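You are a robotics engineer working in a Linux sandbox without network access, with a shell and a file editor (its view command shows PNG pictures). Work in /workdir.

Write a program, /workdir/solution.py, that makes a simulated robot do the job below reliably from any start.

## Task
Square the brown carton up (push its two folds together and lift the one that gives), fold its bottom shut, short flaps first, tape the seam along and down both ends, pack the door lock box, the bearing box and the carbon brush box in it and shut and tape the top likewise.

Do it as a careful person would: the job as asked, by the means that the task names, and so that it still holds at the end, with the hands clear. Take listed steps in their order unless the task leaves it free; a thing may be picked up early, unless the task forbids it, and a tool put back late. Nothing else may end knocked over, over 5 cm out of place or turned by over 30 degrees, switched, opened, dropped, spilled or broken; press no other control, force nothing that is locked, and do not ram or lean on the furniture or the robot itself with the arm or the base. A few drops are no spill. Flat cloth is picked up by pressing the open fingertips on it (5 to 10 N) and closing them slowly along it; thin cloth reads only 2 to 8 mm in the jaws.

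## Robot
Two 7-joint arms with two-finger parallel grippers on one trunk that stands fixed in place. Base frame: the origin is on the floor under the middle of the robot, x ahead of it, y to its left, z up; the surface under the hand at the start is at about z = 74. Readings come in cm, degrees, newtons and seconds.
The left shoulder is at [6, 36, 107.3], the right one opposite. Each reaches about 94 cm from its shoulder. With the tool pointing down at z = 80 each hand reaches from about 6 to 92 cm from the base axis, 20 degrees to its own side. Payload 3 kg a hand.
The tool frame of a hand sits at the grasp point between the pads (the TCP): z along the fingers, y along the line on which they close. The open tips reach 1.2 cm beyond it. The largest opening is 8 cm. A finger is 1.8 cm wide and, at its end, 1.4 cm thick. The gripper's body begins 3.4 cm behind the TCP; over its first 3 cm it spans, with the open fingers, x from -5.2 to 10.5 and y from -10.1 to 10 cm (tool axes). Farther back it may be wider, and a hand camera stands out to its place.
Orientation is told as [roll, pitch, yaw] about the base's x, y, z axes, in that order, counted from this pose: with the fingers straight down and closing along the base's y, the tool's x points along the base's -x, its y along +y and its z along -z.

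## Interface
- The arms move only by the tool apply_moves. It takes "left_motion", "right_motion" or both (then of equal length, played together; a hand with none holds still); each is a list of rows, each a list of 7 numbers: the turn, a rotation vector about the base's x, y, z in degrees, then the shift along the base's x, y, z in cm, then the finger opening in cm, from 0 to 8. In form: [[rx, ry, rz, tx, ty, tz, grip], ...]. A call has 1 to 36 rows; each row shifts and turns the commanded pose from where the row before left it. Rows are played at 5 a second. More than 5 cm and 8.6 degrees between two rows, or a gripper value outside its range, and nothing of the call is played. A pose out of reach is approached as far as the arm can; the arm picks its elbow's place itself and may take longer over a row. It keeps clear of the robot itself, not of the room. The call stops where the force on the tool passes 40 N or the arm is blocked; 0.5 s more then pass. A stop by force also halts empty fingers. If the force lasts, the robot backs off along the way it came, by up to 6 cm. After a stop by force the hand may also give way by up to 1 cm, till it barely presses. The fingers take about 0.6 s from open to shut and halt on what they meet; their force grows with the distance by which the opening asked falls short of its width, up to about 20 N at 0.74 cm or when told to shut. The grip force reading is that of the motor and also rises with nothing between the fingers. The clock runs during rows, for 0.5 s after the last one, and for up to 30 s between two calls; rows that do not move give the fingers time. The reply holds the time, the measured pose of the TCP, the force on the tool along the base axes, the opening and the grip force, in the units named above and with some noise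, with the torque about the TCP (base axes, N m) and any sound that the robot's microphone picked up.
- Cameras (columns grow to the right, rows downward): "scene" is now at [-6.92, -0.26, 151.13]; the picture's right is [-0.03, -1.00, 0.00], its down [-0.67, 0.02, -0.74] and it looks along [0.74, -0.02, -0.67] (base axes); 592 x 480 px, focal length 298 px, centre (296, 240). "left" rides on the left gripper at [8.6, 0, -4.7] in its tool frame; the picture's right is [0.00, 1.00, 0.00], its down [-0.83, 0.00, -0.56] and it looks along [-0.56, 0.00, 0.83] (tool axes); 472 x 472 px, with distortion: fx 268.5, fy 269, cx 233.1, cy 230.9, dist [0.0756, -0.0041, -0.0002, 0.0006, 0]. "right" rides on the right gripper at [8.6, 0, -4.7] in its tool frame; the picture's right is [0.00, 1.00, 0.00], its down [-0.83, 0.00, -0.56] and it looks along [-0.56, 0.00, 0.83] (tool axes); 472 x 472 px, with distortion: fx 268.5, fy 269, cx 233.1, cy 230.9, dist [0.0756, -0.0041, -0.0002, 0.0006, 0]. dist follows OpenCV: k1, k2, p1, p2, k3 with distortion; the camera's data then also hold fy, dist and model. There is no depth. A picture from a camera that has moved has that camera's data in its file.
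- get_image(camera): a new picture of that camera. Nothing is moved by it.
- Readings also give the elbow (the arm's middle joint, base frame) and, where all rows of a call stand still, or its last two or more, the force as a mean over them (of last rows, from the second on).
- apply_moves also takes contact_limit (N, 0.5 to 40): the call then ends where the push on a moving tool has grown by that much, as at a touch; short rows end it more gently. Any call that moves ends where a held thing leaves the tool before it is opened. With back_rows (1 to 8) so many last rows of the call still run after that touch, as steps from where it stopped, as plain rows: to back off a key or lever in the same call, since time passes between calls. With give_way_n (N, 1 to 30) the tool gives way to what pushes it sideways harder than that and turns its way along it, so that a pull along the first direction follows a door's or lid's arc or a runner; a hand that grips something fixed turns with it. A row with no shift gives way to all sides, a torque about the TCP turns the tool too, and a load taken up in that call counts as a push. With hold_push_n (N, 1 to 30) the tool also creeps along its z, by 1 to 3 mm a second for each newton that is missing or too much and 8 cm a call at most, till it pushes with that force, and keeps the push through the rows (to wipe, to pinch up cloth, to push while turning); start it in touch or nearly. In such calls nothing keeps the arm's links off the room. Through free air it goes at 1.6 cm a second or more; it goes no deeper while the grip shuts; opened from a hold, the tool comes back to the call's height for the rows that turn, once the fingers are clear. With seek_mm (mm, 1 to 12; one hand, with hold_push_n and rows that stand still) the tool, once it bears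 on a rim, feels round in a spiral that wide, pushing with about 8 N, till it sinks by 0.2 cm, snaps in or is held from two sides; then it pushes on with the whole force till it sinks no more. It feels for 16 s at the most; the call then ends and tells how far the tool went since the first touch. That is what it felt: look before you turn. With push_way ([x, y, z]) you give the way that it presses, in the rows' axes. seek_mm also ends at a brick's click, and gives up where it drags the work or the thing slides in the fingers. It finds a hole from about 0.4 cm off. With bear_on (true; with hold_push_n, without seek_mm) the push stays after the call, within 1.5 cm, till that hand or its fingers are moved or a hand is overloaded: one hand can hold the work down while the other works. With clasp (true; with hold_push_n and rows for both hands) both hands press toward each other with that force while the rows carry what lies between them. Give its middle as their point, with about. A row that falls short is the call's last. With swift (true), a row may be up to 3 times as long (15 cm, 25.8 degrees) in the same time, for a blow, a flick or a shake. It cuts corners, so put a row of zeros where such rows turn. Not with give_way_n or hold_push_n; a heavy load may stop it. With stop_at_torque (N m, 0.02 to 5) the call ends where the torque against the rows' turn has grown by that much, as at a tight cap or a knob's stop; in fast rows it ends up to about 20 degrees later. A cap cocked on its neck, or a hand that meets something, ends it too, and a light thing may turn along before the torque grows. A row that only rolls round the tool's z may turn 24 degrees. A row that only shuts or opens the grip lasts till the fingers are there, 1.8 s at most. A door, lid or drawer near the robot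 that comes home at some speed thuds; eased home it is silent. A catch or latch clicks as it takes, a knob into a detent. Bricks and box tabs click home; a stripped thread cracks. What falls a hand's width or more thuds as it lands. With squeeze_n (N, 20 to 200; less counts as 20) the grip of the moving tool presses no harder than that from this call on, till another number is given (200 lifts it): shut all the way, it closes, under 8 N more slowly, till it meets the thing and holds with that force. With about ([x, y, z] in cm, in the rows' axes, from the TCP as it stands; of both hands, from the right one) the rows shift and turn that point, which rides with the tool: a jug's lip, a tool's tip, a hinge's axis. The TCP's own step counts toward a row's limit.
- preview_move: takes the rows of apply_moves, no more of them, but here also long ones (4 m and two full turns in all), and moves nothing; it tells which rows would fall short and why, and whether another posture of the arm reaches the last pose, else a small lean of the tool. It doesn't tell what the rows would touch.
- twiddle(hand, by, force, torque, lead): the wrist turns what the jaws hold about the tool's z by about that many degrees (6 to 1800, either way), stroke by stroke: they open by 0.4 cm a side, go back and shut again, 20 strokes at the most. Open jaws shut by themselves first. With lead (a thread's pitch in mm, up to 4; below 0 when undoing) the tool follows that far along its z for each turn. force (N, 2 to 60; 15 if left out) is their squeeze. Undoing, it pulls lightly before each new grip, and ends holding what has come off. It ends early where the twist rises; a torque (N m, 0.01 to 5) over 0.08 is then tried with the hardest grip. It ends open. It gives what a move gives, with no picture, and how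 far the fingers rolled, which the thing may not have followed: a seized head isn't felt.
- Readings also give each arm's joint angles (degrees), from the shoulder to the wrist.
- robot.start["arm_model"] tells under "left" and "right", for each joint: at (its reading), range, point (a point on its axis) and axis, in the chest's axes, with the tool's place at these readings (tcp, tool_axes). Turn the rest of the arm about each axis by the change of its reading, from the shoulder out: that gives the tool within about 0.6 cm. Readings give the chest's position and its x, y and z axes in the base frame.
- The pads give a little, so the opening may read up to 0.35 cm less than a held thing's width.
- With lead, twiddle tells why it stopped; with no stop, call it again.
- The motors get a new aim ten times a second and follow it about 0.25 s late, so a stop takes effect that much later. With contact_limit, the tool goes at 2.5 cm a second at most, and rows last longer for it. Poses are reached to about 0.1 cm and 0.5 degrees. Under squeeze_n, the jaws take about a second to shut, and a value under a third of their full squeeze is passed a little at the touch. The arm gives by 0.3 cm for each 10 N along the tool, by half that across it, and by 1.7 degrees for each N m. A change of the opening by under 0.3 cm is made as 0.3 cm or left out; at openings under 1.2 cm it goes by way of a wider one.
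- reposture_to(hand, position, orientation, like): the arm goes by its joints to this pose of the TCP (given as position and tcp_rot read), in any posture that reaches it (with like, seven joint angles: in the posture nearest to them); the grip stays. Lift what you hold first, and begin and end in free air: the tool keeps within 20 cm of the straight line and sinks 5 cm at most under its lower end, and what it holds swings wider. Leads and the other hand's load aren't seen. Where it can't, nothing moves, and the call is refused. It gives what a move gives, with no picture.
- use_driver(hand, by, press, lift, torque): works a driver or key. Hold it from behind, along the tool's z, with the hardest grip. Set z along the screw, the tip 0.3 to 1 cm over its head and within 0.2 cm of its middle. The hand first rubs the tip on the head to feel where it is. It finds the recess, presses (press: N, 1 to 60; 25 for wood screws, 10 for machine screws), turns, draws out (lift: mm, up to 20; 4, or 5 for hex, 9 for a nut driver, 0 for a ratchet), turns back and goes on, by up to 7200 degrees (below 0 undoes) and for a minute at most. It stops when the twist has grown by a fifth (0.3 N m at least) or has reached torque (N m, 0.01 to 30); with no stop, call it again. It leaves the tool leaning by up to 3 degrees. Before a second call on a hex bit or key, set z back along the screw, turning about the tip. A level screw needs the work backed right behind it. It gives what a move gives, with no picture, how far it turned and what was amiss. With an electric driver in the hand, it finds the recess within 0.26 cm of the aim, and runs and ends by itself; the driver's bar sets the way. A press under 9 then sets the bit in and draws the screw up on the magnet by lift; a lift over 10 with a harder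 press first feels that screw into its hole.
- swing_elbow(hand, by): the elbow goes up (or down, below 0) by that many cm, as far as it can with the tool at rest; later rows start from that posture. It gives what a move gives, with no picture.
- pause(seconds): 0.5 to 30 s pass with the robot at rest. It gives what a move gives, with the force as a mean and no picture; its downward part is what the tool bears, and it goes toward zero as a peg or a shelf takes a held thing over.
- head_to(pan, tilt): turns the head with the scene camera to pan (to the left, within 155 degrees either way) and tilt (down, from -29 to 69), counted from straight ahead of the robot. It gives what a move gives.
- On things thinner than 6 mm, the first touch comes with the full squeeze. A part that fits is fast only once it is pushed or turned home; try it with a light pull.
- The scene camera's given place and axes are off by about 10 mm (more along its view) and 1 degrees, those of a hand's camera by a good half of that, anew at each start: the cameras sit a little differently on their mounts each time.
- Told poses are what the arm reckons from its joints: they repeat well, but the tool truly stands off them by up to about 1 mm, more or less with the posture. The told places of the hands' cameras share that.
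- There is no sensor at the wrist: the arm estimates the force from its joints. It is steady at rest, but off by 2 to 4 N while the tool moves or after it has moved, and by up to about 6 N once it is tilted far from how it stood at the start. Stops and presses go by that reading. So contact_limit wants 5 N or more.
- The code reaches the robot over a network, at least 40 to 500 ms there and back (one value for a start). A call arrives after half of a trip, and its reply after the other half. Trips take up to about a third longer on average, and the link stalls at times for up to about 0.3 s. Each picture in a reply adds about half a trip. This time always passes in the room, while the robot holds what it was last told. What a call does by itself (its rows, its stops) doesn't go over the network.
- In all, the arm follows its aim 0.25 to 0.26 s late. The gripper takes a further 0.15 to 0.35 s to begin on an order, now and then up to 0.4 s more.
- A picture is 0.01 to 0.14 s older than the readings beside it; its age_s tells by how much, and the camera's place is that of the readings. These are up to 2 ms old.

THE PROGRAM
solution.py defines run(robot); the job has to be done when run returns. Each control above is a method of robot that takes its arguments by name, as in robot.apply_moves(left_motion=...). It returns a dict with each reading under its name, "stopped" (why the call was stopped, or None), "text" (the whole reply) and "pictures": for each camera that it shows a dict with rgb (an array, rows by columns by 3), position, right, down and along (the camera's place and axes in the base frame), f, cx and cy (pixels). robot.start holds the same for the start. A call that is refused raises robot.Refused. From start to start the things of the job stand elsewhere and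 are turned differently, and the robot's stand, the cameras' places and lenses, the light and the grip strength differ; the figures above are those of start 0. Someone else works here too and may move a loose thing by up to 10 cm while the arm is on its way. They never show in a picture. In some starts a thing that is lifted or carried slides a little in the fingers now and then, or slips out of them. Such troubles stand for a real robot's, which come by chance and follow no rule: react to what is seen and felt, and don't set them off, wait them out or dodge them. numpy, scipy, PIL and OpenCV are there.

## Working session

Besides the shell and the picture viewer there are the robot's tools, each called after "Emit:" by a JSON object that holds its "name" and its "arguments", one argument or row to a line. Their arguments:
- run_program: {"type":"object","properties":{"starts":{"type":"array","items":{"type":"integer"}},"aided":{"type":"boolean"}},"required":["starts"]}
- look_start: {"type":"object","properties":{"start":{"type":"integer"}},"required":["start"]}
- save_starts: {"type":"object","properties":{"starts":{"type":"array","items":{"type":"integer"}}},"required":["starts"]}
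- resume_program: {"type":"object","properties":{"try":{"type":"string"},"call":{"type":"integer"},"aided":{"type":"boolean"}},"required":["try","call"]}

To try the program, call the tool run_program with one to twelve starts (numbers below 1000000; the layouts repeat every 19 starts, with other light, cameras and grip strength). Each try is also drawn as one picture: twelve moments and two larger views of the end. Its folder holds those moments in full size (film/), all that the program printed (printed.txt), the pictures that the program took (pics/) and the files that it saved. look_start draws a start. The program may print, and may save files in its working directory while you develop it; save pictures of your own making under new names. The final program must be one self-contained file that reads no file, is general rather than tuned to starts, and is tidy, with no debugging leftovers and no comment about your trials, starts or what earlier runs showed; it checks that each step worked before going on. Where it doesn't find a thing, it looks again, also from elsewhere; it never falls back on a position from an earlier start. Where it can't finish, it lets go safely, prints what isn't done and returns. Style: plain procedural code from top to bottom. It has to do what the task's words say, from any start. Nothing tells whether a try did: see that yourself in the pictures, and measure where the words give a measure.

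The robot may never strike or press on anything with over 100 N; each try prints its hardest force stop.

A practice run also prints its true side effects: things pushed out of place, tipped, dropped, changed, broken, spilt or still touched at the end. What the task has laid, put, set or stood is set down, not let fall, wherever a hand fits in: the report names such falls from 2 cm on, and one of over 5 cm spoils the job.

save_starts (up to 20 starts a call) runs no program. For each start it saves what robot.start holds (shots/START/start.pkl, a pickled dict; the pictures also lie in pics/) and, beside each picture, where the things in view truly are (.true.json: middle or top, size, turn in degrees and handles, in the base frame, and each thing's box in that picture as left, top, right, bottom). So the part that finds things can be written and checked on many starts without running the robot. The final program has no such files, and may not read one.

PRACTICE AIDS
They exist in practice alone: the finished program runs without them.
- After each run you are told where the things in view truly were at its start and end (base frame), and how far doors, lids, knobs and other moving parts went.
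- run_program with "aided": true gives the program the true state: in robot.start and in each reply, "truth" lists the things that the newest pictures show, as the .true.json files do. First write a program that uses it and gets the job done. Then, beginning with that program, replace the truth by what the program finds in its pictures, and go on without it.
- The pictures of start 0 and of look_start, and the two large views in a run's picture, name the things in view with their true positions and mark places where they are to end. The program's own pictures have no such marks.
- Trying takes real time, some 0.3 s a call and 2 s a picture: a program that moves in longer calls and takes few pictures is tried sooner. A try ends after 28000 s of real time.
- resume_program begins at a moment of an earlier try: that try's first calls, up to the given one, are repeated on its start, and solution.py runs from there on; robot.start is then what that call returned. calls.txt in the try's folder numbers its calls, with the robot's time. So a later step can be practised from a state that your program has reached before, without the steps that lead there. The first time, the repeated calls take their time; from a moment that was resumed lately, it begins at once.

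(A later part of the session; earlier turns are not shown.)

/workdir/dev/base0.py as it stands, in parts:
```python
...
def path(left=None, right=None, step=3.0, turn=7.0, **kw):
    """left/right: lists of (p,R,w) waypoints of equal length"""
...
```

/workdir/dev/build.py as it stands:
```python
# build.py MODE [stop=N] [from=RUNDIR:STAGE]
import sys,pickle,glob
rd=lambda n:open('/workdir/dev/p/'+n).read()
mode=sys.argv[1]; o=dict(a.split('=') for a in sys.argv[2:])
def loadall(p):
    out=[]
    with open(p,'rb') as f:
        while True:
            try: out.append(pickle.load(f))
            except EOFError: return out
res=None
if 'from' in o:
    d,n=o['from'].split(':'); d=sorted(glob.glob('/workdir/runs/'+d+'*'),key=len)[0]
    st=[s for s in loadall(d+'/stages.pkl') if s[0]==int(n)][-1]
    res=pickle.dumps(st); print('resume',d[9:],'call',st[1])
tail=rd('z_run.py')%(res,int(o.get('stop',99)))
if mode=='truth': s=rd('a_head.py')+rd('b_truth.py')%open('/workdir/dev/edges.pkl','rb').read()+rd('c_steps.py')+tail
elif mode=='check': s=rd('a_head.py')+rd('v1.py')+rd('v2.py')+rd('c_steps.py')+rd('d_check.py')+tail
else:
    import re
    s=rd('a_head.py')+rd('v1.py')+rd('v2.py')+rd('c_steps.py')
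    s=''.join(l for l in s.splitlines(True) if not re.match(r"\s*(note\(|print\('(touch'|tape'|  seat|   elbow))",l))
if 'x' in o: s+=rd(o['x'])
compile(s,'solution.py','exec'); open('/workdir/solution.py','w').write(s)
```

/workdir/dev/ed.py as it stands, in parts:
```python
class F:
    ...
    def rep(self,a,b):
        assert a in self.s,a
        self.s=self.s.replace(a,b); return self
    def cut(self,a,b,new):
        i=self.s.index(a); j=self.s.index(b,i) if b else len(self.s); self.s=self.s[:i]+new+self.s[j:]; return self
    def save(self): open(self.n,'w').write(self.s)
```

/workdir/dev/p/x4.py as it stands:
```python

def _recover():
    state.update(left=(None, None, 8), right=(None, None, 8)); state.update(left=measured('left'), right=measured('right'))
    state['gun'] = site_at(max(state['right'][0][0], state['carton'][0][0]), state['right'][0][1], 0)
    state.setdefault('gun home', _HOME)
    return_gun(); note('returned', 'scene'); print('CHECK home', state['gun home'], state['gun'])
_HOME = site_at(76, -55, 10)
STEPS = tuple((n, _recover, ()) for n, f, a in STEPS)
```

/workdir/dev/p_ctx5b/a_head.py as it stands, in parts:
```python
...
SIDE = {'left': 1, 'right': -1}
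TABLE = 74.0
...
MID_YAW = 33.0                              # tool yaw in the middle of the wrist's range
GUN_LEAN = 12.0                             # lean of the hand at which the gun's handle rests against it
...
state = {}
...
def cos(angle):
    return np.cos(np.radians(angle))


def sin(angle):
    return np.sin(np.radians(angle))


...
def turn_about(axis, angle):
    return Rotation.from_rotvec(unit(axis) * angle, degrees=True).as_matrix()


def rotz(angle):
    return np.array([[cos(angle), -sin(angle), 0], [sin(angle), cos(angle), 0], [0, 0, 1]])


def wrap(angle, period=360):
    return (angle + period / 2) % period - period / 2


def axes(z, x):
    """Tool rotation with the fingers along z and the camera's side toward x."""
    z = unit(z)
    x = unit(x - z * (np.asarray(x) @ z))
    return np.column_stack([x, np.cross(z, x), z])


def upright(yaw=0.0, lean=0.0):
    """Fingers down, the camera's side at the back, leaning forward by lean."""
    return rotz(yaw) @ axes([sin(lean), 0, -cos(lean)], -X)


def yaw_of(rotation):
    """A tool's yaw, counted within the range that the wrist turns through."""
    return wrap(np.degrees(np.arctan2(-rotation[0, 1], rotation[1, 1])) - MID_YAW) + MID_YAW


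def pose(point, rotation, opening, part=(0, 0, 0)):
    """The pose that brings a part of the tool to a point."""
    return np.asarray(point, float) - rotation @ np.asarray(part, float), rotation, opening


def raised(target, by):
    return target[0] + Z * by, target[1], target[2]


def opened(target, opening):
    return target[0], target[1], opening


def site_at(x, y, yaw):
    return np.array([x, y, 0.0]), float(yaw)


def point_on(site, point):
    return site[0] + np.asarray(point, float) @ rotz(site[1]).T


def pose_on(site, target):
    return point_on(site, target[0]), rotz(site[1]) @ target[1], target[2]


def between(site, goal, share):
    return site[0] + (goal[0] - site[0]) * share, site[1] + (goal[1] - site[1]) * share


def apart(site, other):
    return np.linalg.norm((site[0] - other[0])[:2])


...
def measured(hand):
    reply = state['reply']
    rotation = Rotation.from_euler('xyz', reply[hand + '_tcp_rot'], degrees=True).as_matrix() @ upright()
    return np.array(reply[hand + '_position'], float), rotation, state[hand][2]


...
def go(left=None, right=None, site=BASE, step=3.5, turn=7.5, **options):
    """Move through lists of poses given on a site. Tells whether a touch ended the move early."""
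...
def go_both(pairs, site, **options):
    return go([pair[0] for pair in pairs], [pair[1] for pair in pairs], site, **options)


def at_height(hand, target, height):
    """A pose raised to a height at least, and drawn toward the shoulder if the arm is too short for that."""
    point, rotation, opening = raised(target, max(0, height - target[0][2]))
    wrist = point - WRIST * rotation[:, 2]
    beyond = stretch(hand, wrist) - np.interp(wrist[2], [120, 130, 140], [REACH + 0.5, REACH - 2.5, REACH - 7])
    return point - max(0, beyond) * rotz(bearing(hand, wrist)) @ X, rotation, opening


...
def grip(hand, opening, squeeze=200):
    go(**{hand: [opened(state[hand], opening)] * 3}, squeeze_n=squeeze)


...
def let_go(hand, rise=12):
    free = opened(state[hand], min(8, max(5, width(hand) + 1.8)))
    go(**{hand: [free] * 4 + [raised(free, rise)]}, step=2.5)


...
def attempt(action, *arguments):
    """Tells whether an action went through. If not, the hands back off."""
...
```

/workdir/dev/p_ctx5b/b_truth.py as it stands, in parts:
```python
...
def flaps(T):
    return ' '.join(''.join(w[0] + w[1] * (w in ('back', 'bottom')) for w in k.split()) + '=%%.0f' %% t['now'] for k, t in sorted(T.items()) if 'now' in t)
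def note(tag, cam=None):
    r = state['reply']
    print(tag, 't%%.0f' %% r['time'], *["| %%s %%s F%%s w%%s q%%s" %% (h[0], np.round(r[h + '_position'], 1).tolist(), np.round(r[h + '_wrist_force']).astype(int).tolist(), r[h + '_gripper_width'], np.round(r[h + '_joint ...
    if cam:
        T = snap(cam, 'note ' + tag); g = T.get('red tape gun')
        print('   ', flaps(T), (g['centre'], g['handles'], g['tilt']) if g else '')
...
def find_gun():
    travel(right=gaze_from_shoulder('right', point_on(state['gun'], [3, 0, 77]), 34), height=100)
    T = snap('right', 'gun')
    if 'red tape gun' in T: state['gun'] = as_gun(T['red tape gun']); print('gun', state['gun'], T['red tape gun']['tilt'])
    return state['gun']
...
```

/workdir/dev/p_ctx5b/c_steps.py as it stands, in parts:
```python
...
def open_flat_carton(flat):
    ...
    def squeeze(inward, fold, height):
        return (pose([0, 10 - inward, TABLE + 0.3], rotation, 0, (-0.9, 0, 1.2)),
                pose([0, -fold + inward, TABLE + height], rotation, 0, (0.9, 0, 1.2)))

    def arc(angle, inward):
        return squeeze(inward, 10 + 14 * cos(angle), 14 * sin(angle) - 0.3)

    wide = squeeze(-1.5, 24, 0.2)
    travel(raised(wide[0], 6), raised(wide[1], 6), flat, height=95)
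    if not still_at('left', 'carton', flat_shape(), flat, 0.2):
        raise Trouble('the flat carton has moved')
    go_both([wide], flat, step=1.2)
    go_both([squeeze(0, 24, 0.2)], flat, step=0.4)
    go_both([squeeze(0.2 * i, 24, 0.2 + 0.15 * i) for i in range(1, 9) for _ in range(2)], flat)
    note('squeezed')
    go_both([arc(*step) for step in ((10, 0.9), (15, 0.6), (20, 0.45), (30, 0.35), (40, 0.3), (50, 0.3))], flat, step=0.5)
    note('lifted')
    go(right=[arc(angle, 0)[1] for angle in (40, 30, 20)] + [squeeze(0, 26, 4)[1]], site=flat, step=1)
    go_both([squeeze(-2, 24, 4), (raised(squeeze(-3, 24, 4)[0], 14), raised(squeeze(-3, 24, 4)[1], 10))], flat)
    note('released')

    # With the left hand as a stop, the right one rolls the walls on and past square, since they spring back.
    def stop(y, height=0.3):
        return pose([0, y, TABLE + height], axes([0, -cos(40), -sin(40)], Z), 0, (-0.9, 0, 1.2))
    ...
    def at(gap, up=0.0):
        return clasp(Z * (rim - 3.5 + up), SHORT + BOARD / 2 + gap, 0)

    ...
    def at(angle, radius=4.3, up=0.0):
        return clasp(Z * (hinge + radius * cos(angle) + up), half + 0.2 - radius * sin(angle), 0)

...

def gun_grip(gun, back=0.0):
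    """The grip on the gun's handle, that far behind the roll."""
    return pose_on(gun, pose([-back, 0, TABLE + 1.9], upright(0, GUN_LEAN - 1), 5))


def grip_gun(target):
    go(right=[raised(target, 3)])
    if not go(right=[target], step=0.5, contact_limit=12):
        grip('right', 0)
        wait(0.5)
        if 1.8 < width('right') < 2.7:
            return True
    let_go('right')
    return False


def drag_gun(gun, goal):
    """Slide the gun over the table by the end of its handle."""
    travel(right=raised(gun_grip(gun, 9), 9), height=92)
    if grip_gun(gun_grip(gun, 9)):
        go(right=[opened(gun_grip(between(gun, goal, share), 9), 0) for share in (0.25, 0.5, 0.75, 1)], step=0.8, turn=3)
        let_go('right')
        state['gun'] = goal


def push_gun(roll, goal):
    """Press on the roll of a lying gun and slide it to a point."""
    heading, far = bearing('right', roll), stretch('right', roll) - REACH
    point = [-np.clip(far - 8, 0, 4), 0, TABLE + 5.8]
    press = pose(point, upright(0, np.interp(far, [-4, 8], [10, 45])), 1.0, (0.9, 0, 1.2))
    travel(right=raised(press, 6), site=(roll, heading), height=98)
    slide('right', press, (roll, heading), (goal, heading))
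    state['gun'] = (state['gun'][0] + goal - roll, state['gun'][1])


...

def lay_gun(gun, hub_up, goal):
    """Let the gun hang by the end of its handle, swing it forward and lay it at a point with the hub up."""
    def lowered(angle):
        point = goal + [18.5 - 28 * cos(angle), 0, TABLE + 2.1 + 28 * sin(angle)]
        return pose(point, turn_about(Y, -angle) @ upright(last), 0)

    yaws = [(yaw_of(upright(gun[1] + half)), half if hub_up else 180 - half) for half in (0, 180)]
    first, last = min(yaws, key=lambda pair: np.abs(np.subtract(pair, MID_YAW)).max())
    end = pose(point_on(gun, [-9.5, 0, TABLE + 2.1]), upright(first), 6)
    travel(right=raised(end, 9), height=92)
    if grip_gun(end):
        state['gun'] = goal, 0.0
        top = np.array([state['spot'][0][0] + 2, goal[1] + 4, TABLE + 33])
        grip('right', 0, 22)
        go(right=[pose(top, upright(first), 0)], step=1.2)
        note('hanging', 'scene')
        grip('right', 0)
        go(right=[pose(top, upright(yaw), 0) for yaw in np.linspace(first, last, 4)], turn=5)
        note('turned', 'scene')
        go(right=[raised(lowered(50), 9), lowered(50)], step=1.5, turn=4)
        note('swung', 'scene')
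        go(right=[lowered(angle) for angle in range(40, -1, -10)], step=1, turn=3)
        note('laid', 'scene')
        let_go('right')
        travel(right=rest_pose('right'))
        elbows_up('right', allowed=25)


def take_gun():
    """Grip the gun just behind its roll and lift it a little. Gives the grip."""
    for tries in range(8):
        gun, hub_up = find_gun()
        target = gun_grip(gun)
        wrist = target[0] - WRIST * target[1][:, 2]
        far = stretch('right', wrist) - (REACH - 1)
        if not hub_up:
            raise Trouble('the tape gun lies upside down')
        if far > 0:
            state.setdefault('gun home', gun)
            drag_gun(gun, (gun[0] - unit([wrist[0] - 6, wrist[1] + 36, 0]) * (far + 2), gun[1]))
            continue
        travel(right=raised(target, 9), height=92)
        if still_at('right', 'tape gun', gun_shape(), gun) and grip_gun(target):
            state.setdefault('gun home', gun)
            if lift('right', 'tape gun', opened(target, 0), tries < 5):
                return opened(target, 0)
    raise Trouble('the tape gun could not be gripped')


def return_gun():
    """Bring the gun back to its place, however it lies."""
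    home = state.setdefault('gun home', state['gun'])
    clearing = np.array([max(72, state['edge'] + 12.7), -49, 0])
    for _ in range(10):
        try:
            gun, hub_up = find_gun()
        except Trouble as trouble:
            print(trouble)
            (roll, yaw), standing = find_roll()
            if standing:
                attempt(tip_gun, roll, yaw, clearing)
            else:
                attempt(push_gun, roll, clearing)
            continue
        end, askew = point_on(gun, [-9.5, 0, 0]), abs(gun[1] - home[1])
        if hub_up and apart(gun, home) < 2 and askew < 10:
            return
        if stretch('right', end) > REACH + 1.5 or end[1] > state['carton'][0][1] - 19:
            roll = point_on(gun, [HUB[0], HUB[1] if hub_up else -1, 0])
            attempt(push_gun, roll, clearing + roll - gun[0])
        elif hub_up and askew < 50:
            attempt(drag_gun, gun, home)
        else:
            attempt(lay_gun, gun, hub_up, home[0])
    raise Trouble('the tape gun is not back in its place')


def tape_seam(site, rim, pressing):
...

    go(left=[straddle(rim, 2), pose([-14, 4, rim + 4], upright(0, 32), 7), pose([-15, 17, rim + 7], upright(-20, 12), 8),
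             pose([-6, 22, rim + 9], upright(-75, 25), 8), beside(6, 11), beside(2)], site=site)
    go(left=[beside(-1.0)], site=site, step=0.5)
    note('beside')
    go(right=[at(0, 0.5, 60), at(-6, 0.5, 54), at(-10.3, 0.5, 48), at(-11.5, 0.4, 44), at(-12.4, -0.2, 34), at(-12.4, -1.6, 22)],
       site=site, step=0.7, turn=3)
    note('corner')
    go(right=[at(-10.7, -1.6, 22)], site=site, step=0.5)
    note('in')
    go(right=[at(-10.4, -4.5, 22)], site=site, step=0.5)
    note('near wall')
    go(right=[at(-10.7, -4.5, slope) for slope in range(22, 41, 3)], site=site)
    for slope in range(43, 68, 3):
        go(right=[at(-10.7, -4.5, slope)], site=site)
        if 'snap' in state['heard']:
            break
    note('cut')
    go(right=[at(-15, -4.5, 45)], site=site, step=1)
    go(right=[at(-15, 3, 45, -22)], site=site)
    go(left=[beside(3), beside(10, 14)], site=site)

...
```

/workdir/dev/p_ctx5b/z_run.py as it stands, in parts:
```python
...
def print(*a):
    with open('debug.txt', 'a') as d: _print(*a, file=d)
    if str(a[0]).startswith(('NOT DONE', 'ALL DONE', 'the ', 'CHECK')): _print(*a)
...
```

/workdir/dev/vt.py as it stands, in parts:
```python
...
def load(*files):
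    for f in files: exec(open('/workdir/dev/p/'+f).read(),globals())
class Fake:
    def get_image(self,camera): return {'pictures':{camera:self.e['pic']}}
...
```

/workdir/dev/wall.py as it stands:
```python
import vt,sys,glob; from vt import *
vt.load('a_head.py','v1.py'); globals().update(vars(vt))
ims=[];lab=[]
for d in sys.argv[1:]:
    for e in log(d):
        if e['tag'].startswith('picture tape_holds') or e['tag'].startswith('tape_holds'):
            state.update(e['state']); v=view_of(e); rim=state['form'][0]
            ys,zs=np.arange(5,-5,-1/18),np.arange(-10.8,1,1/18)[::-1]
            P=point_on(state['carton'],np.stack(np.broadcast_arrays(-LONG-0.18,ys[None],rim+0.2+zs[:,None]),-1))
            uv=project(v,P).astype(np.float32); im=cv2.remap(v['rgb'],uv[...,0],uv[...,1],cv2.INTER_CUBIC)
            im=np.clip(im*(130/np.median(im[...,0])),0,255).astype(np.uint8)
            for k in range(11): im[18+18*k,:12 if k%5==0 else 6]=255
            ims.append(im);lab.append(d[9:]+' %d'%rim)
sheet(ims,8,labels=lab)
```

```bash
cd /workdir/dev; cat p/z_run.py p/d_check.py p/x3.py ed.py lg.py; cat p/x1.py | head -50
```

```text
import pickle as _pk, traceback as _tb
RESUME = %r
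STOP = %r
_print = print
def print(*a):
    with open('debug.txt', 'a') as d: _print(*a, file=d)
    if str(a[0]).startswith(('NOT DONE', 'ALL DONE', 'the ', 'CHECK')): _print(*a)
class _Count:
    def __init__(self, robot): self._r = robot; self.n = 0; self.start = robot.start; self.Refused = robot.Refused
    def __getattr__(self, k):
        f = getattr(self._r, k)
        def call(*a, **kw):
            self.n += 1
            r = f(*a, **kw)
            if k != 'get_image' and 'time' in r:
                with open('debug.txt', 'a') as d: d.write('      c%%d %%s t%%.1f %%s %%s %%s\n' %% (self.n, k[:5], r['time'], ' '.join("| %%s %%s F%%s w%%s" %% (h[0], np.round(r[h + '_position'], 1).tolist(), np.round(r[h + '_wrist_force']).astype(int).tolist(), r[h + '_gripper_width']) for h in SIDE), r.get('heard') or '', r['stopped'] or ''))
            return r
        return call
def run(robot):
    robot = _Count(robot)
    state.update(robot=robot, reply=robot.start, left=(None, None, 8), right=(None, None, 8))
    state.update(left=measured('left'), right=measured('right'))
    first = 0
    if RESUME:
        first, robot.n, saved = _pk.loads(RESUME)
        state.update(saved)
    for number, (name, step, arguments) in enumerate(STEPS):
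        if number < first: continue
        with open('stages.pkl', 'ab') as f: _pk.dump((number, robot.n, {k: v for k, v in state.items() if k not in ('robot', 'reply', 'views', 'T')}), f)
        if number == STOP: return
        print('#', number, name, 'call', robot.n, 't', state['reply']['time'])
        try:
            step(*arguments)
        except Exception as trouble:
            print('NOT DONE:', name, '-', repr(trouble)[:200], '| line', [f.name + ':' + str(f.lineno) for f in _tb.extract_tb(trouble.__traceback__)][1:])
            note('trouble', 'scene')
            return
    travel(rest_pose('left'), rest_pose('right'))
    print('ALL DONE', state['reply']['time'])


# ---- dev logging
import pickle, sys, inspect
_picture, _locate = picture, locate
def snap(cam, tag, **meta):
    r = state['robot'].get_image(camera=cam)
    T = state['T'] = {t['name'].replace('brown carton ', ''): t for t in r.get('truth', [])}
    pic = dict(r['pictures'][cam]); raw = dict(pic)
    pic['rgb'] = cv2.imencode('.png', pic['rgb'])[1]
    keep = {k: state.get(k) for k in ('carton', 'form', 'mount', 'table tint', 'gun', 'on table')}
    with open('log.pkl', 'ab') as f: pickle.dump(dict(tag=tag, cam=cam, pic=pic, truth=T, reply={k: v for k, v in state['reply'].items() if k not in ('pictures', 'text', 'truth')}, state=keep, **meta), f)
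    return raw
def picture(hand):
    view = dict(snap(hand, ' '.join(f.function for f in inspect.stack()[1:4] if f.function != '<listcomp>')), hand=hand)
    logs = np.log(cv2.GaussianBlur(view['rgb'].astype(np.float32), (0, 0), 0.7) + 3)
    view['tint'] = logs[..., :2] - logs[..., 1:]
    view['T'] = state['T']
    return view
def flaps(T):
    return ' '.join(''.join(w[0] + w[1] * (w in ('back', 'bottom')) for w in k.split()) + '=%.0f' % t['now'] for k, t in sorted(T.items()) if 'now' in t)
def locate(views, colour, shape_of, guess, shift, spin, slack=()):
    site, share, x = _locate(views, colour, shape_of, guess, shift, spin, slack)
    T = {}
    for v in views: T.update(v['T'])
    t = None; P = lambda k: np.array(T[k]['centre'])
    if colour in BOXES and colour in T: t = P(colour), T[colour]['yaw']
    if colour == 'tape gun' and 'red tape gun' in T: g = T['red tape gun']; t = np.array(g['handles'][0]) + rotz(g['yaw']) @ X * 5.8, g['yaw']
    if colour == 'carton' and 'brown carton' in T:
        if not len(slack): t = P('brown carton'), T['brown carton']['yaw']
        elif 'back wall' in T: t = (P('brown carton') + P('back wall')) / 2, T['brown carton']['yaw']
    who = inspect.stack()[1].function
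    if who not in ('survey', '<genexpr>', '<dictcomp>') and share > 0.0:
        print('  see', who, colour, np.round(site[0][:2], 1), round(site[1], 1), 'share %.2f' % share, np.round(x).astype(int), 'moved', np.round(site[0] - guess[0], 1)[:2],
              'ERR' if t else '', *((np.round(site[0] - t[0], 2)[:2], round(wrap(site[1] - t[1], 90), 1)) if t else ()), flaps(T) if len(slack) else '')
    return site, share, x
def note(tag, cam=None):
    r = state['reply']
    print(tag, 't%.0f' % r['time'], *["| %s %s F%s w%s q%s" % (h[0], np.round(r[h + '_position'], 1).tolist(), np.round(r[h + '_wrist_force']).astype(int).tolist(), r[h + '_gripper_width'], np.round(r[h + '_joint angles']).astype(int).tolist()) for h in SIDE], state.get('heard'))
    if cam:
        snap(cam, 'note ' + tag); g = state['T'].get('red tape gun'); print('   gun', g and (g['centre'], g['yaw'], g['tilt'], g['foot_top_z'], g['handles']))
_survey = survey
def survey():
    _survey(); print('spot', state['spot'], state['edge'], state['left edge'], state['on table'], state['gun'], state['mount'])
STEPS = (('look over the table', survey, ()),) + STEPS[1:]

import random as _rnd
_go, _use_gun, _tape_shut = go, use_gun, tape_shut
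_D = {'n': 0, 'at': None, 'tries': 0}
def tape_shut(rim):
    _D['tries'] = 0; _tape_shut(rim)
def use_gun(rim):
    _D['tries'] += 1
    _D.update(n=0, at=_rnd.SystemRandom().choice([1, 2, 2, 3, 3, 99]) if _D['tries'] == 1 else None)
    try: _use_gun(rim)
    finally: _D['at'] = None
def go(left=None, right=None, site=BASE, **kw):
    who = inspect.stack()[1].function
    if _D['at'] and right and who in ('use_gun', 'tape_seam'):
        _D['n'] += 1
        if _D['n'] == _D['at'] or (_D['at'] == 99 and who == 'use_gun' and _D['n'] > 3):
            f = _rnd.SystemRandom().uniform(0.55, 1) if _D['at'] == 99 else _rnd.SystemRandom().uniform(0.1, 1)
            a, b = state['right'], pose_on(site, right[0])
            R = Rotation.from_rotvec(Rotation.from_matrix(b[1] @ a[1].T).as_rotvec() * f).as_matrix() @ a[1]
            p = a[0] + (b[0] - a[0]) * f
            _go(right=[(p, R, 0), (p, R, 4), (p, R, 4), (p, R, 4), (p, R, 4)], **kw)
            wait(1.5); snap('scene', 'dropped'); g = state['T'].get('red tape gun')
            print('CHECK drop', _D['at'], round(f, 2), np.round(p), g and (g['centre'], g['yaw'], g['tilt']))
            _D['at'] = None
            raise Slipped('the gun was dropped')
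    return _go(left, right, site, **kw)
STEPS = tuple((n, tape_shut if f is _tape_shut else f, a) for n, f, a in STEPS)
class F:
    def __init__(self,n): self.n='/workdir/dev/p/'+n; self.s=open(self.n).read()
    def rep(self,a,b):
        assert a in self.s,a
        self.s=self.s.replace(a,b); return self
    def cut(self,a,b,new):
        i=self.s.index(a); j=self.s.index(b,i) if b else len(self.s); self.s=self.s[:i]+new+self.s[j:]; return self
    def save(self): open(self.n,'w').write(self.s)
import pickle,glob,cv2,numpy as np,sys
def loadall(p):
    out=[]
    with open(p,'rb') as f:
        while True:
            try: out.append(pickle.load(f))
            except EOFError: return out
def log(d):
    L=loadall(sorted(glob.glob('/workdir/runs/'+d+'*'),key=len)[0]+'/log.pkl')
    for e in L: e['pic']['rgb']=cv2.imdecode(e['pic']['rgb'],1)
    return L
def sheet(ims,cols,out='/tmp/m.png',scale=1,labels=None):
    ims=[cv2.resize(np.ascontiguousarray(i),None,fx=scale,fy=scale,interpolation=cv2.INTER_AREA if scale<1 else cv2.INTER_CUBIC) for i in ims]
    h=max(i.shape[0] for i in ims);w=max(i.shape[1] for i in ims)
    W=np.zeros((h*((len(ims)+cols-1)//cols),w*cols,3),np.uint8)
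    for k,i in enumerate(ims):
        if labels: cv2.putText(i,str(labels[k]),(3,14),0,0.45,(255,255,0),1)
        W[k//cols*h:k//cols*h+i.shape[0],k%cols*w:k%cols*w+i.shape[1]]=i
    cv2.imwrite(out,W[...,::-1])
if __name__=='__main__':
    ims=[];lab=[]
    for d in sys.argv[4:]:
        for i,e in enumerate(log(d)):
            if any(k in e['tag']+' '+e.get('shape','')+' '+e['cam'] for k in sys.argv[3].split(',')): ims.append(e['pic']['rgb']);lab.append(f"{d} {i} {e['tag']} {e.get('shape','')}")
    sheet(ims,int(sys.argv[1]),scale=float(sys.argv[2]),labels=lab)

def gun_note(tag):
    T = snap('scene', 'note ' + tag); g = T.get('red tape gun') or snap('right', 'note ' + tag).get('red tape gun')
    p, R, _ = measured('right'); R = R @ (upright().T @ upright(0, GUN_LEAN)).T
    if g: print(tag, 'centre', np.round((np.array(g['centre']) - p) @ R, 2), 'handle', np.round((np.array(g['handles'][0]) - p) @ R, 2))
def tape_seam(site, rim):
    def at(x, z, slope, y=0.0):
        return roller_at(rim, x, z, slope, y)
    held = take_gun()
    gun_note('held')
    drawn_back = pose([60, held[0][1], 100], held[1], 0)
    go(right=[raised(held, 3)], step=1)
    go(right=[raised(held, 12), drawn_back, pose_on(site, at(6, 6, 60, -25))])
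    gun_note('up')
    go(right=[at(13, 5, 80, -12), at(13, 5, 80), at(13, -5, 80)], site=site, step=3)
    for x in (12.2, 11.8, 11.4, 11.0, 10.6, 10.3):
        print('x', x); go(right=[at(x, -5, 80)], site=site, step=0.4)
    gun_note('far')
    for z in (-4, -3, -2, -1):
        print('z', z); go(right=[at(10.4, z, 80)], site=site, step=0.5)
    for a in ((10.4, 0, 78), (10.2, 0.5, 76), (9, 0.6, 72), (8, .6, 70), (7, 0.6, 68), (6, .6, 67), (5, .6, 66), (4, .6, 65), (3, 0.6, 65)):
        print(a); go(right=[at(*a)], site=site, step=0.5, turn=2)
    gun_note('third')
    def beside(height, y=5.8):
        return pose([-1, y, rim + 0.2 + height], axes([0, -cos(42), -sin(42)], Y), 8, (0.9, 0, 1.2))
    away = straddle(rim, 3)
    go(left=[(away[0] - X * 3, away[1], 7), pose([-12, 16, rim + 8], upright(-40, 45), 8), beside(6, 10), beside(2)], site=site)
    go(left=[beside(-1.0)], site=site, step=0.5)
    for a in ((0, .5, 58), (-3, .5, 52), (-6, .5, 46), (-9, .5, 40), (-10.3, .5, 36), (-11, .3, 34), (-11.4, -.3, 32), (-11.2, -1, 30), (-10.8, -1.5, 30), (-10.5, -2, 30), (-10.5, -3, 30), (-10.5, -4, 30), (-10.5, -5, 30), (-10.5, -6, 30)):
        print(a); go(right=[at(*a)], site=site, step=0.5, turn=2)
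        if a[1] in (-.3, -2, -6): gun_note('w')
    for slope in range(36, 64, 3):
        print(slope); go(right=[at(-10.5, -6, slope)], site=site, turn=2)
        if 'snap' in state['heard']: break
    gun_note('cut')
    go(right=[at(-15, -6, 45)], site=site, step=1)
    go(right=[at(-15, 3, 45, -22)], site=site)
    gun_note('away')
    go(left=[beside(3), beside(10, 14)], site=site)
    go(right=[drawn_back, raised(held, 10), raised(held, 1.5)], step=3)
    go(right=[held], step=0.4)
    go(right=[opened(held, 5)] * 4 + [raised(opened(held, 5), 14)])
    gun_note('back')
```

```bash
cd /workdir/dev; python - <<'E'
from ed import F
f=F('c_steps.py')
f.cut("    go(right=[at(-10.7, -1.6, 22)], site=site, step=0.5)\n","    for slope in range(43, 68, 3):","""    for depth, slope in ((-10.7, 14), (-10.2, 7)):
        go(right=[at(depth, -1.6, slope)], site=site, step=0.5, turn=3)
        if 'rip' in state['heard']:
            break
    note('in')
    go(right=[at(depth + 0.3, -4.5, slope)], site=site, step=0.5)
    note('near wall')
    go(right=[at(-10.7, -4.5, slope) for slope in range(16, 41, 3)], site=site)
""")
f.rep("""    go_both([wide], flat, step=1.2)
    go_both([squeeze(0, 24, 0.2)], flat, step=0.4)
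""","""    go_both([(raised(wide[0], 1.2), raised(wide[1], 1.2))], flat, step=1.2)
    go_both([wide, squeeze(0, 24, 0.2)], flat, step=0.3)
""")
f.save()
E
python build.py check from=074_start143:5 stop=6; python - <<'E'
import sys; sys.path.insert(0,'/workdir/dev')
from lg import *
import pickle
S=pickle.load(open(sorted(glob.glob('/workdir/shots/*/start.pkl'))[0],'rb'))
print([j['range'] for j in S['arm_model']['right']['joints']] if 'joints' in S['arm_model']['right'] else S['arm_model']['right'])
E
```

```text
resume runs/074_start143 call 124
{'at': [1.49, -4.71, 0.05, 129.24, -0.02, 55.47, 1.55], 'range': [[-164.0, 164.0], [-99.0, 99.0], [-164.0, 164.0], [6.0, 174.0], [-164.0, 164.0], [-33.0, 179.0], [-209.0, 119.0]], 'point': [[6.0, -36.0, 0.0], [6.0, -36.0, 0.0], [3.41, -36.07, 31.49], [11.63, -35.85, 32.17], [47.93, -34.87, 17.2], [47.93, -34.87, 17.2], [56.72, -34.64, 6.5]], 'axis': [[0.0, 0.0, 1.0], [-0.026, 0.9997, 0.0], [-0.082, -0.0021, 0.9966], [-0.0269, 0.9996, -0.0001], [0.8235, 0.0221, -0.5668], [-0.0271, 0.9996, -0.0004], [0.0, -0.0004, -1.0]], 'slides': [False, False, False, False, False, False, False], 'tcp': [56.72, -34.64, -3.5], 'tool_axes': [[-1.0, 0.0, 0.0], [0.0, 1.0, -0.0004], [0.0, -0.0004, -1.0]]}
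```

Emit:
{"name": "resume_program", "arguments": {
  "try": "074_start143",
  "call": 124
}}

```text
start 143: the program ran to its end; ended at 388 s after 51 calls; force stops 0; side effects: none; picture: runs/075_start143/film.png
truly, at the start (base frame, cm): brown carton middle [71.9, -15.2, 74.2], turned -78.0 degrees; door lock box middle [76.0, 19.3, 76.0], turned -92.0 degrees; brown carton inside top [67.5, -16.1, 81.3], turned -78.0 degrees; bearing box middle [75.4, 6.2, 75.0], turned 16.0 degrees; carbon brush box middle [86.0, 3.9, 75.3], turned 80.0 degrees; brown carton back bottom flap middle [66.3, -30.6, 75.1], turned to 0.0 degrees (shut 90.0, open 0.0); brown carton right bottom flap middle [67.3, -33.5, 74.4], turned to -0.0 degrees (shut 90.0, open 0.0); brown carton front bottom flap middle [63.5, -16.9, 74.2], turned to 0.0 degrees (shut 90.0, open 0.0); brown carton back wall middle [74.8, -28.9, 75.1], turned to 178.0 degrees (shut 90.0, open 0.0); brown carton left bottom flap middle [63.2, -13.9, 74.8], turned to 0.0 degrees (shut 90.0, open 0.0); brown carton left wall middle [71.3, -12.2, 74.8], turned to 2.0 degrees (shut 90.0, open 0.0); brown carton left top flap middle [79.4, -10.5, 74.8], turned to 0.0 degrees (shut 90.0, open 0.0); brown carton back top flap middle [83.2, -27.1, 75.1], turned to 0.0 degrees (shut 90.0, open 0.0); red tape gun middle [77.2, -57.0, 76.9], turned 26.0 degrees; brown carton front top flap middle [80.4, -13.4, 74.2], turned to 0.0 degrees (shut 90.0, open 0.0)
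truly, at the end (base frame, cm): brown carton middle [64.1, -13.0, 86.1], turned 0.0 degrees; door lock box middle [56.2, 28.1, 76.0], turned -90.0 degrees; brown carton inside top [64.1, -5.9, 90.6], turned 0.0 degrees; bearing box middle [66.0, 26.1, 75.0], turned 1.0 degrees; carbon brush box middle [67.0, 35.1, 75.3], turned -180.0 degrees; brown carton front bottom flap middle [64.1, -9.5, 91.2], turned to 90.3 degrees (shut 90.0, open 0.0); brown carton back bottom flap middle [64.7, -2.3, 91.2], turned to 90.3 degrees (shut 90.0, open 0.0); brown carton left bottom flap middle [57.8, -6.0, 90.8], turned to 90.0 degrees (shut 90.0, open 0.0); brown carton back wall middle [64.7, 1.3, 86.1], turned to 92.8 degrees (shut 90.0, open 0.0); brown carton right bottom flap middle [71.0, -5.7, 90.8], turned to 90.0 degrees (shut 90.0, open 0.0); brown carton left wall middle [54.2, -5.8, 86.1], turned to 87.2 degrees (shut 90.0, open 0.0); brown carton right wall middle [74.6, -5.9, 86.1], turned to 87.2 degrees (shut 90.0, open 0.0); brown carton front top flap middle [64.1, -13.0, 77.5], turned to 0.4 degrees (shut 90.0, open 0.0)
truly, parts that move: brown carton back bottom flap turns from 90 (shut) to 0 (open) degrees: 0 at the start, 0 to 90.3 on the way, 90.3 at the end; brown carton right bottom flap turns from 90 (shut) to 0 (open) degrees: -0 at the start, -0 to 167.8 on the way, 90 at the end; brown carton front bottom flap turns from 90 (shut) to 0 (open) degrees: 0 at the start, 0 to 90.3 on the way, 90.3 at the end; brown carton back wall turns from 90 (shut) to 0 (open) degrees: 178 at the start, 45 to 178 on the way, 92.8 at the end; brown carton left bottom flap turns from 90 (shut) to 0 (open) degrees: 0 at the start, 0 to 166.8 on the way, 90 at the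 end; brown carton left wall turns from 90 (shut) to 0 (open) degrees: 2 at the start, 2 to 135 on the way, 87.2 at the end; brown carton left top flap turns from 90 (shut) to 0 (open) degrees: 0 at the start, 0 to 0 on the way, 0 at the end; brown carton back top flap turns from 90 (shut) to 0 (open) degrees: 0 at the start, -0.1 to 1.6 on the way, 1.6 at the end
```

```bash
cd /workdir; grep -v "^      c" runs/075_start143/debug.txt | cut -c1-260; cd dev; python wall.py ../runs/075_start143
```

```text
# 5 tape the bottom call 124 t 277.2
  see fit carton [64.2 -6.2] -0.2 share 0.69 [ 0  0 -1 -2  3] moved [ 0.1 -0. ]  
  see find tape gun [ 74.4 -60.2] 26.2 share 0.93 [] moved [-0.2 -0.1]  
  see find tape gun [ 74.2 -60.1] 27.7 share 0.47 [] moved [-0.4 -0.1]  
  see still_at tape gun [ 74.1 -60.6] 25.9 share 0.83 [] moved [-0.3 -0.5]  
  seat tape gun 0.683 0.998
  seat tape gun 0.684 0.993
far wall t320 | l [57.6, -6.3, 92.8] F[1, 0, 17] w6.86 q[29, 24, 12, 114, -76, 30, 104] | r [76.0, -5.3, 106.3] F[7, 2, 0] w2.35 q[-14, 42, 34, 84, 66, 60, 58] rip
touch 1.6134670290027202
third t333 | l [57.6, -6.3, 92.8] F[-2, -2, 18] w7.01 q[29, 24, 12, 114, -76, 30, 104] | r [62.6, -5.2, 110.5] F[4, 2, 8] w2.21 q[-27, 15, 45, 117, 87, 59, 27] rip, rip
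beside t340 | l [63.3, -0.2, 92.8] F[-1, -2, 17] w7.99 q[13, 29, 14, 108, 65, 41, -116] | r [62.6, -5.2, 110.5] F[3, 2, 10] w2.21 q[-27, 15, 45, 117, 87, 59, 27] 
corner t350 | l [63.3, -0.1, 92.8] F[-1, -2, 17] w7.99 q[13, 29, 14, 108, 65, 41, -116] | r [35.9, -5.2, 100.0] F[3, 2, 3] w2.21 q[-22, -23, 52, 168, 130, 82, -37] rip, rip, rip, rip
in t352 | l [63.4, -0.1, 92.8] F[1, -2, 18] w7.99 q[13, 29, 14, 108, 65, 41, -116] | r [36.2, -5.2, 97.7] F[-2, 2, 1] w2.28 q[-27, -13, 55, 166, 129, 82, -53] rip
near wall t354 | l [63.4, -0.2, 92.8] F[1, -1, 19] w7.99 q[13, 29, 14, 108, 65, 41, -116] | r [36.6, -5.2, 94.7] F[-2, 2, 1] w2.33 q[-31, 0, 56, 164, 125, 77, -62] rip
cut t361 | l [63.4, -0.2, 92.8] F[1, -2, 18] w7.99 q[13, 29, 14, 108, 65, 41, -116] | r [45.8, -5.3, 104.2] F[2, 3, 0] w2.33 q[-31, -12, 50, 150, 110, 73, 4] snap
  see fit carton [64.2 -6. ] 0.2 share 0.97 [  0   0 -11  -9   3] moved [-0.   0.2]  
  see fit carton [64.2 -6. ] 0.2 share 0.91 [0 0 5 3 3] moved [-0.   0.2]  
tape [63. 62. 65. 64. 61. 55. 57. 58. 58. 57. 51. 53. 49.]
```

View /tmp/m.png

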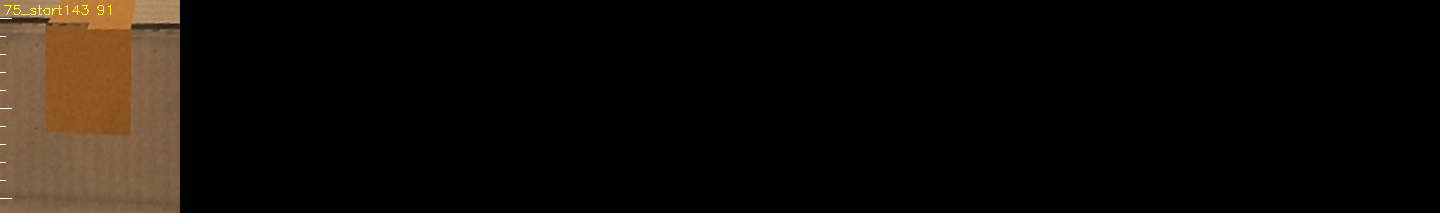

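```bash
cd /workdir/dev; cat > p/x6.py <<'E'

TILT = (4, 4)
def probe():
    flat = site_at(71.8, -6.3, -4.7)
    rots = [axes([0, -sin(t), -cos(t)], Y) for t in TILT]
    def squeeze(inward, fold, height):
        return (pose([0, 10 - inward, TABLE + 0.3], rots[0], 0, (-0.9, 0, 1.2)),
                pose([0, -fold + inward, TABLE + height], rots[1], 0, (0.9, 0, 1.2)))
    def arc(angle, inward):
        return squeeze(inward, 10 + 14 * cos(angle), 14 * sin(angle) - 0.3)
    def tell(tag):
        T = {t['name'].replace('brown carton ', ''): t for t in state['robot'].get_image(camera='scene').get('truth', [])}
        out = []
        for k, h in enumerate(SIDE):
            p, R, _ = measured(h); R = rotz(-flat[1]) @ R
            tip = rotz(-flat[1]) @ (p - flat[0]) + R @ np.array([(-0.9, 0.9)[k], 0, 1.2])
            out += [h[0], np.round(tip, 2), 'tilt %.1f' % np.degrees(np.arcsin(-R[1, 2])), np.round(state['reply'][h + '_wrist_force'])]
        print('CHECK', tag, *out, flaps({k: v for k, v in T.items() if 'wall' in k}))
    state.update(left=opened(state['left'], 0), right=opened(state['right'], 0))
    wide = squeeze(-1.5, 24, 0.2)
    go_both([(raised(wide[0], 1.2), raised(wide[1], 1.2))], flat, step=1.2)
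    go_both([wide, squeeze(0, 24, 0.2)], flat, step=0.3); tell('touch')
    go_both([squeeze(0.2 * i, 24, 0.2 + 0.15 * i) for i in range(1, 5) for _ in range(2)], flat); tell('half')
    go_both([squeeze(0.2 * i, 24, 0.2 + 0.15 * i) for i in range(5, 9) for _ in range(2)], flat); tell('full')
    for step in ((10, 0.9), (15, 0.6), (20, 0.45), (30, 0.35)):
        go_both([arc(*step)], flat, step=0.5); tell(str(step))
STEPS = (('probe', probe, ()),)
def travel(*a, **k): pass
E
python build.py check x=x6.py; sed -n 76,80p ../runs/074_start139/calls.txt
```

```text
76 158.8 s get_image
77 164.7 s apply_moves
78 165.1 s get_image
79 167.2 s apply_moves
80 169.0 s apply_moves
```

Emit:
{"name": "resume_program", "arguments": {
  "try": "074_start139",
  "call": 78,
  "aided": true
}}

```text
start 139: the program ran to its end; ended at 186 s after 15 calls; force stops 0; side effects: wc carton right is still touched; wc carton left is still touched; picture: runs/076_start139/film.png
truly, at the start (base frame, cm): brown carton middle [78.5, -23.9, 74.2], turned -103.0 degrees; door lock box middle [70.8, 2.7, 76.0], turned -47.0 degrees; brown carton inside top [74.2, -22.9, 81.3], turned -103.0 degrees; bearing box middle [84.4, -1.2, 75.0], turned -13.0 degrees; carbon brush box middle [73.6, 17.4, 75.3], turned -16.0 degrees; brown carton back bottom flap middle [66.9, -35.6, 75.1], turned to 0.0 degrees (shut 90.0, open 0.0); brown carton right bottom flap middle [66.6, -38.6, 74.4], turned to -0.0 degrees (shut 90.0, open 0.0); brown carton front bottom flap middle [70.1, -22.0, 74.2], turned to 0.0 degrees (shut 90.0, open 0.0); brown carton left bottom flap middle [71.1, -19.1, 74.8], turned to 0.0 degrees (shut 90.0, open 0.0); brown carton back wall middle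 [75.3, -37.5, 75.1], turned to 178.0 degrees (shut 90.0, open 0.0); brown carton left wall middle [79.2, -21.0, 74.8], turned to 2.0 degrees (shut 90.0, open 0.0)
truly, at the end (base frame, cm): brown carton middle [72.0, -6.3, 74.2], turned -94.0 degrees; door lock box middle [74.0, 27.8, 76.0], turned -89.0 degrees; brown carton inside top [67.6, -6.0, 81.3], turned -94.0 degrees; bearing box middle [82.2, 28.0, 75.0], turned 0.0 degrees; carbon brush box middle [65.0, 26.8, 75.3], turned -90.0 degrees; brown carton left wall middle [72.4, -2.3, 78.0], turned to 29.8 degrees (shut 90.0, open 0.0); brown carton back wall middle [71.1, -18.4, 81.5], turned to 150.2 degrees (shut 90.0, open 0.0); brown carton left bottom flap middle [64.1, -1.7, 78.0], turned to 0.0 degrees (shut 90.0, open 0.0); brown carton left top flap middle [80.6, -2.9, 78.0], turned to 0.0 degrees (shut 90.0, open 0.0); brown carton right bottom flap middle [62.6, -21.8, 77.7], turned to -0.0 degrees (shut 90.0, open 0.0); brown carton back bottom flap middle [62.5, -17.7, 81.5], turned to 0.0 degrees (shut 90.0, open 0.0); brown carton front bottom flap middle [63.4, -5.6, 74.2], turned to 0.1 degrees (shut 90.0, open 0.0); brown carton front top flap middle [80.7, -6.9, 74.2], turned to 0.0 degrees (shut 90.0, open 0.0); brown carton back top flap middle [79.7, -19.0, 81.5], turned to 0.0 degrees (shut 90.0, open 0.0); red tape gun middle [92.5, -55.5, 76.9], turned 3.0 degrees; leaflet middle [110.2, -22.1, 87.3], turned -90.0 degrees
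truly, parts that move: brown carton back bottom flap turns from 90 (shut) to 0 (open) degrees: 0 at the start, 0 to 0 on the way, 0 at the end; brown carton right bottom flap turns from 90 (shut) to 0 (open) degrees: -0 at the start, -0 to -0 on the way, -0 at the end; brown carton front bottom flap turns from 90 (shut) to 0 (open) degrees: 0 at the start, 0 to 0.1 on the way, 0.1 at the end; brown carton left bottom flap turns from 90 (shut) to 0 (open) degrees: 0 at the start, 0 to 0 on the way, 0 at the end; brown carton back wall turns from 90 (shut) to 0 (open) degrees: 178 at the start, 150.2 to 178 on the way, 150.2 at the end; brown carton left wall turns from 90 (shut) to 0 (open) degrees: 2 at the start, 2 to 29.8 on the way, 29.8 at the end; brown carton left top flap turns from 90 (shut) to 0 (open) degrees: 0 at the start, 0 to 0 on the way, 0 at the end; brown carton back top flap turns from 90 (shut) to 0 (open) degrees: 0 at the start, 0 to 0 on the way, 0 at the end
CHECK touch l [3.00e-02 1.00e+01 7.43e+01] tilt 4.3 [1. 0. 0.] r [-6.000e-02 -2.401e+01  7.415e+01] tilt 3.9 [ 0. -3.  2.] baw=178 lw=2
CHECK half l [ 0.2   9.94 74.26] tilt 3.8 [ 1. 14.  3.] r [-3.000e-02 -2.393e+01  7.473e+01] tilt 4.1 [ -2. -14.   3.] baw=178 lw=2
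CHECK full l [ 0.3   9.95 74.25] tilt 3.3 [ 1. 26.  4.] r [ 7.000e-02 -2.390e+01  7.533e+01] tilt 4.8 [ -3. -26.   2.] baw=174 lw=6
CHECK (10, 0.9) l [ 0.27  9.97 74.25] tilt 3.7 [ 2. 16.  3.] r [  0.11 -23.77  76.14] tilt 4.6 [ -1. -16.   1.] baw=170 lw=10
CHECK (15, 0.6) l [ 0.12 10.01 74.27] tilt 3.9 [ 1. 10. -0.] r [  0.08 -23.55  77.34] tilt 4.5 [ -0. -12.   1.] baw=168 lw=12
CHECK (20, 0.45) l [ 0.12 10.12 74.25] tilt 3.9 [2. 9. 0.] r [  0.08 -23.3   78.49] tilt 4.6 [ -1. -13.  -0.] baw=168 lw=12
CHECK (30, 0.35) l [3.000e-02 1.010e+01 7.424e+01] tilt 4.0 [ 0.  8. -1.] r [  0.12 -22.21  80.73] tilt 4.4 [  0. -10.   2.] baw=150 lw=30
ALL DONE 184.8
```

```bash
cd /workdir/dev; python - <<'E'
from ed import F
f=F('c_steps.py')
f.rep("""    note('squeezed')
""","""    push = (state['reply']['left_wrist_force'][1] - state['reply']['right_wrist_force'][1]) / 2
    go_both([squeeze(1.6 + np.clip((31 - push) / 17, 0, 0.4), 24, 1.5)] * 2, flat)
    note('squeezed')
""")
f.cut("def gun_grip(gun, back=0.0):","def grip_gun(target):",'''def handle_end(gun, rotation, opening):
    return pose_on(gun, pose([-9.5, 0, TABLE + 2.1], rotation, opening))


''')
f.cut("def drag_gun(gun, goal):","def push_gun(",'''def drag_gun(gun, goal):
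    """Slide the gun over the table by the end of its handle, turning it by a right angle at the most."""
    rotation = upright(0, GUN_LEAN - 1) if abs(gun[1]) < 50 else upright(0 if -100 < gun[1] < 150 else 180)
    goal = goal[0], gun[1] + np.clip(goal[1] - gun[1], -90, 90)
    end = handle_end(gun, rotation, 5)
    travel(right=raised(end, 9), height=92)
    if grip_gun(end):
        go(right=[handle_end(between(gun, goal, share), rotation, 0) for share in np.linspace(0, 1, 7)], step=0.8, turn=3)
        let_go('right')
        state['gun'] = goal


''')
f.cut("def lay_gun(gun, hub_up, goal):","        grip('right', 0, 22)",'''def flip_gun(gun, goal):
    """Let a gun that lies hub down hang by its handle, swing it forward and lay it at a point with the hub up."""
    def lowered(angle):
        point = goal + [18.5 - 28 * cos(angle), 0, TABLE + 2.1 + 28 * sin(angle)]
        return pose(point, turn_about(Y, -angle) @ upright(last), 0)

    yaws = [(yaw_of(upright(gun[1] + half)), 180 - half) for half in (0, 180)]
    first, last = min(yaws, key=lambda pair: np.abs(np.subtract(pair, MID_YAW)).max())
    end = handle_end(gun, upright(first - gun[1]), 6)
    travel(right=raised(end, 9), height=92)
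    if grip_gun(end):
        state['gun'] = goal, 0.0
        top = at_height('right', pose([state['edge'] + 22, goal[1] + 4, TABLE], upright(), 0), TABLE + 33)[0]
''')
f.rep("        target = gun_grip(gun)\n","        target = pose_on(gun, pose([0, 0, TABLE + 1.9], upright(0, GUN_LEAN - 1), 5))\n")
f.rep("""        end, askew = point_on(gun, [-9.5, 0, 0]), abs(gun[1] - home[1])
        if hub_up and apart(gun, home) < 2 and askew < 10:
""","""        end = handle_end(gun, upright(), 0)[0]
        if hub_up and apart(gun, home) < 2 and abs(gun[1] - home[1]) < 10:
""")
f.rep("""        elif hub_up and askew < 50:
""","""        elif hub_up:
""")
f.rep("attempt(lay_gun, gun, hub_up, home[0])","attempt(flip_gun, gun, home[0])")
f.save()
E
grep -n "gun_grip\|lay_gun" p/c_steps.py p/v*.py; cat p/x4.py | cut -c1-200; cat p/x5.py | cut -c1-200
```

```text
_S = b'\x80\x04\x95\x9e\x04\x00\x00\x00\x00\x00\x00}\x94G@\x86\x80\xcc\xcc\xcc\xcc\xcd}\x94(\x8c\x04left\x94\x8c\x16numpy._core.multiarray\x94\x8c\x0c_reconstruct\x94\x93\x94\x8c\x05numpy\x94\x8c\x07n
def _recover():
    S = pickle.loads(_S); state.update(S[min(S, key=lambda t: abs(t - state['reply']['time']))])
    state.update(left=(None, None, 8), right=(None, None, 8)); state.update(left=measured('left'), right=measured('right'))
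    state.setdefault('gun home', state['gun'])
    state['gun'] = site_at(max(state['right'][0][0], state['carton'][0][0]), state['right'][0][1], 0)
    return_gun(); note('returned', 'scene'); print('CHECK home', state['gun home'], state['gun'])
STEPS = (('recover', _recover, ()),)

import random as _rnd
_S = b'\x80\x04\x95.\x06\x00\x00\x00\x00\x00\x00}\x94(G@|\xf9\x99\x99\x99\x99\x9a}\x94(\x8c\x04left\x94\x8c\x16numpy._core.multiarray\x94\x8c\x0c_reconstruct\x94\x93\x94\x8c\x05numpy\x94\x8c\x07ndarra
_travel = travel; _done = set(); _R = _rnd.SystemRandom()
def travel(left=None, right=None, site=BASE, height=SAFE):
    f = inspect.stack()[1]
    if f.function == 'lower_into_carton' and f.frame.f_locals['name'] not in _done:
        name = f.frame.f_locals['name']; _done.add(name)
        a, b, k = state['left'], pose_on(site, left), _R.uniform(0.35, 0.62)
        p = a[0] + (b[0] - a[0]) * min(k, 1); p[2] = height
        R = Rotation.from_rotvec(Rotation.from_matrix(b[1] @ a[1].T).as_rotvec() * min(k, 1)).as_matrix() @ a[1]
        go(left=[raised(a, height - a[0][2]), (p, R, 0)], step=4.5)
        go(left=[(p, R, 8)] * 4); wait(1); snap('scene', 'dropped'); g = state['T'].get(name)
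        print('CHECK drop', name, round(k, 2), np.round(p - site[0]), g and (np.round(g['centre'] - site[0], 1).tolist(), g['yaw'], g['tilt']))
        raise Slipped()
    return _travel(left, right, site, height)
def _load():
    S = pickle.loads(_S); state.update(S[min(S, key=lambda t: abs(t - state['reply']['time']))])
def _shift():
    state['spot'] = site_at(state['spot'][0][0] + 1, state['spot'][0][1] + 3, 0)
    reshape(state['form'], centre, TOP_RIM); print('CHECK centre', state['spot'], state['carton'])
STEPS = (('load', _load, ()),) + STEPS[8:10]
```

```bash
cd /workdir/dev; cat > p/x7.py <<'E'

def probe():
    clearing = np.array([max(72, state['edge'] + 12.7), -49, 0])
    for yaw in (-75, -150, 120, 172):
        for _ in range(4):
            gun, up = find_gun()
            if abs(wrap(gun[1] - yaw)) < 12: break
            attempt(drag_gun, gun, (clearing, yaw))
        note('placed', 'scene'); t = state['reply']['time']
        return_gun(); note('returned', 'scene'); print('CHECK', yaw, np.round(gun[1]), 'home', state['gun home'], state['gun'], round(state['reply']['time'] - t))
STEPS = STEPS[:11] + (('probe', probe, ()),)
E
python build.py check x=x7.py from=074_start136:11; grep -h "^spot" ../runs/074_start*/debug.txt | sed 's/{.*}) *(array/ GUN/' | cut -c1-60
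```

```text
resume runs/074_start136 call 323
spot (array([64. , -9.5,  0. ]), 0.0) 51.5 34.5 {'door lock 
spot (array([ 64.  , -14.75,   0.  ]), 0.0) 51.5 29.25 {'doo
spot (array([64., -6.,  0.]), 0.0) 51.5 39.25 {'door lock bo
spot (array([64.25, -6.  ,  0.  ]), 0.0) 51.75 44.25 {'door 
spot (array([71., -6.,  0.]), 0.0) 61.0 39.75 {'door lock bo
spot (array([64.25, -6.  ,  0.  ]), 0.0) 51.75 39.25 {'door 
spot (array([64., -6.,  0.]), 0.0) 51.5 44.25 {'door lock bo
spot (array([64.25, -6.  ,  0.  ]), 0.0) 51.75 39.25 {'door 
spot (array([64., -6.,  0.]), 0.0) 51.5 39.0 {'door lock box
spot (array([ 69. , -14.5,   0. ]), 0.0) 56.5 29.5 {'door lo
```

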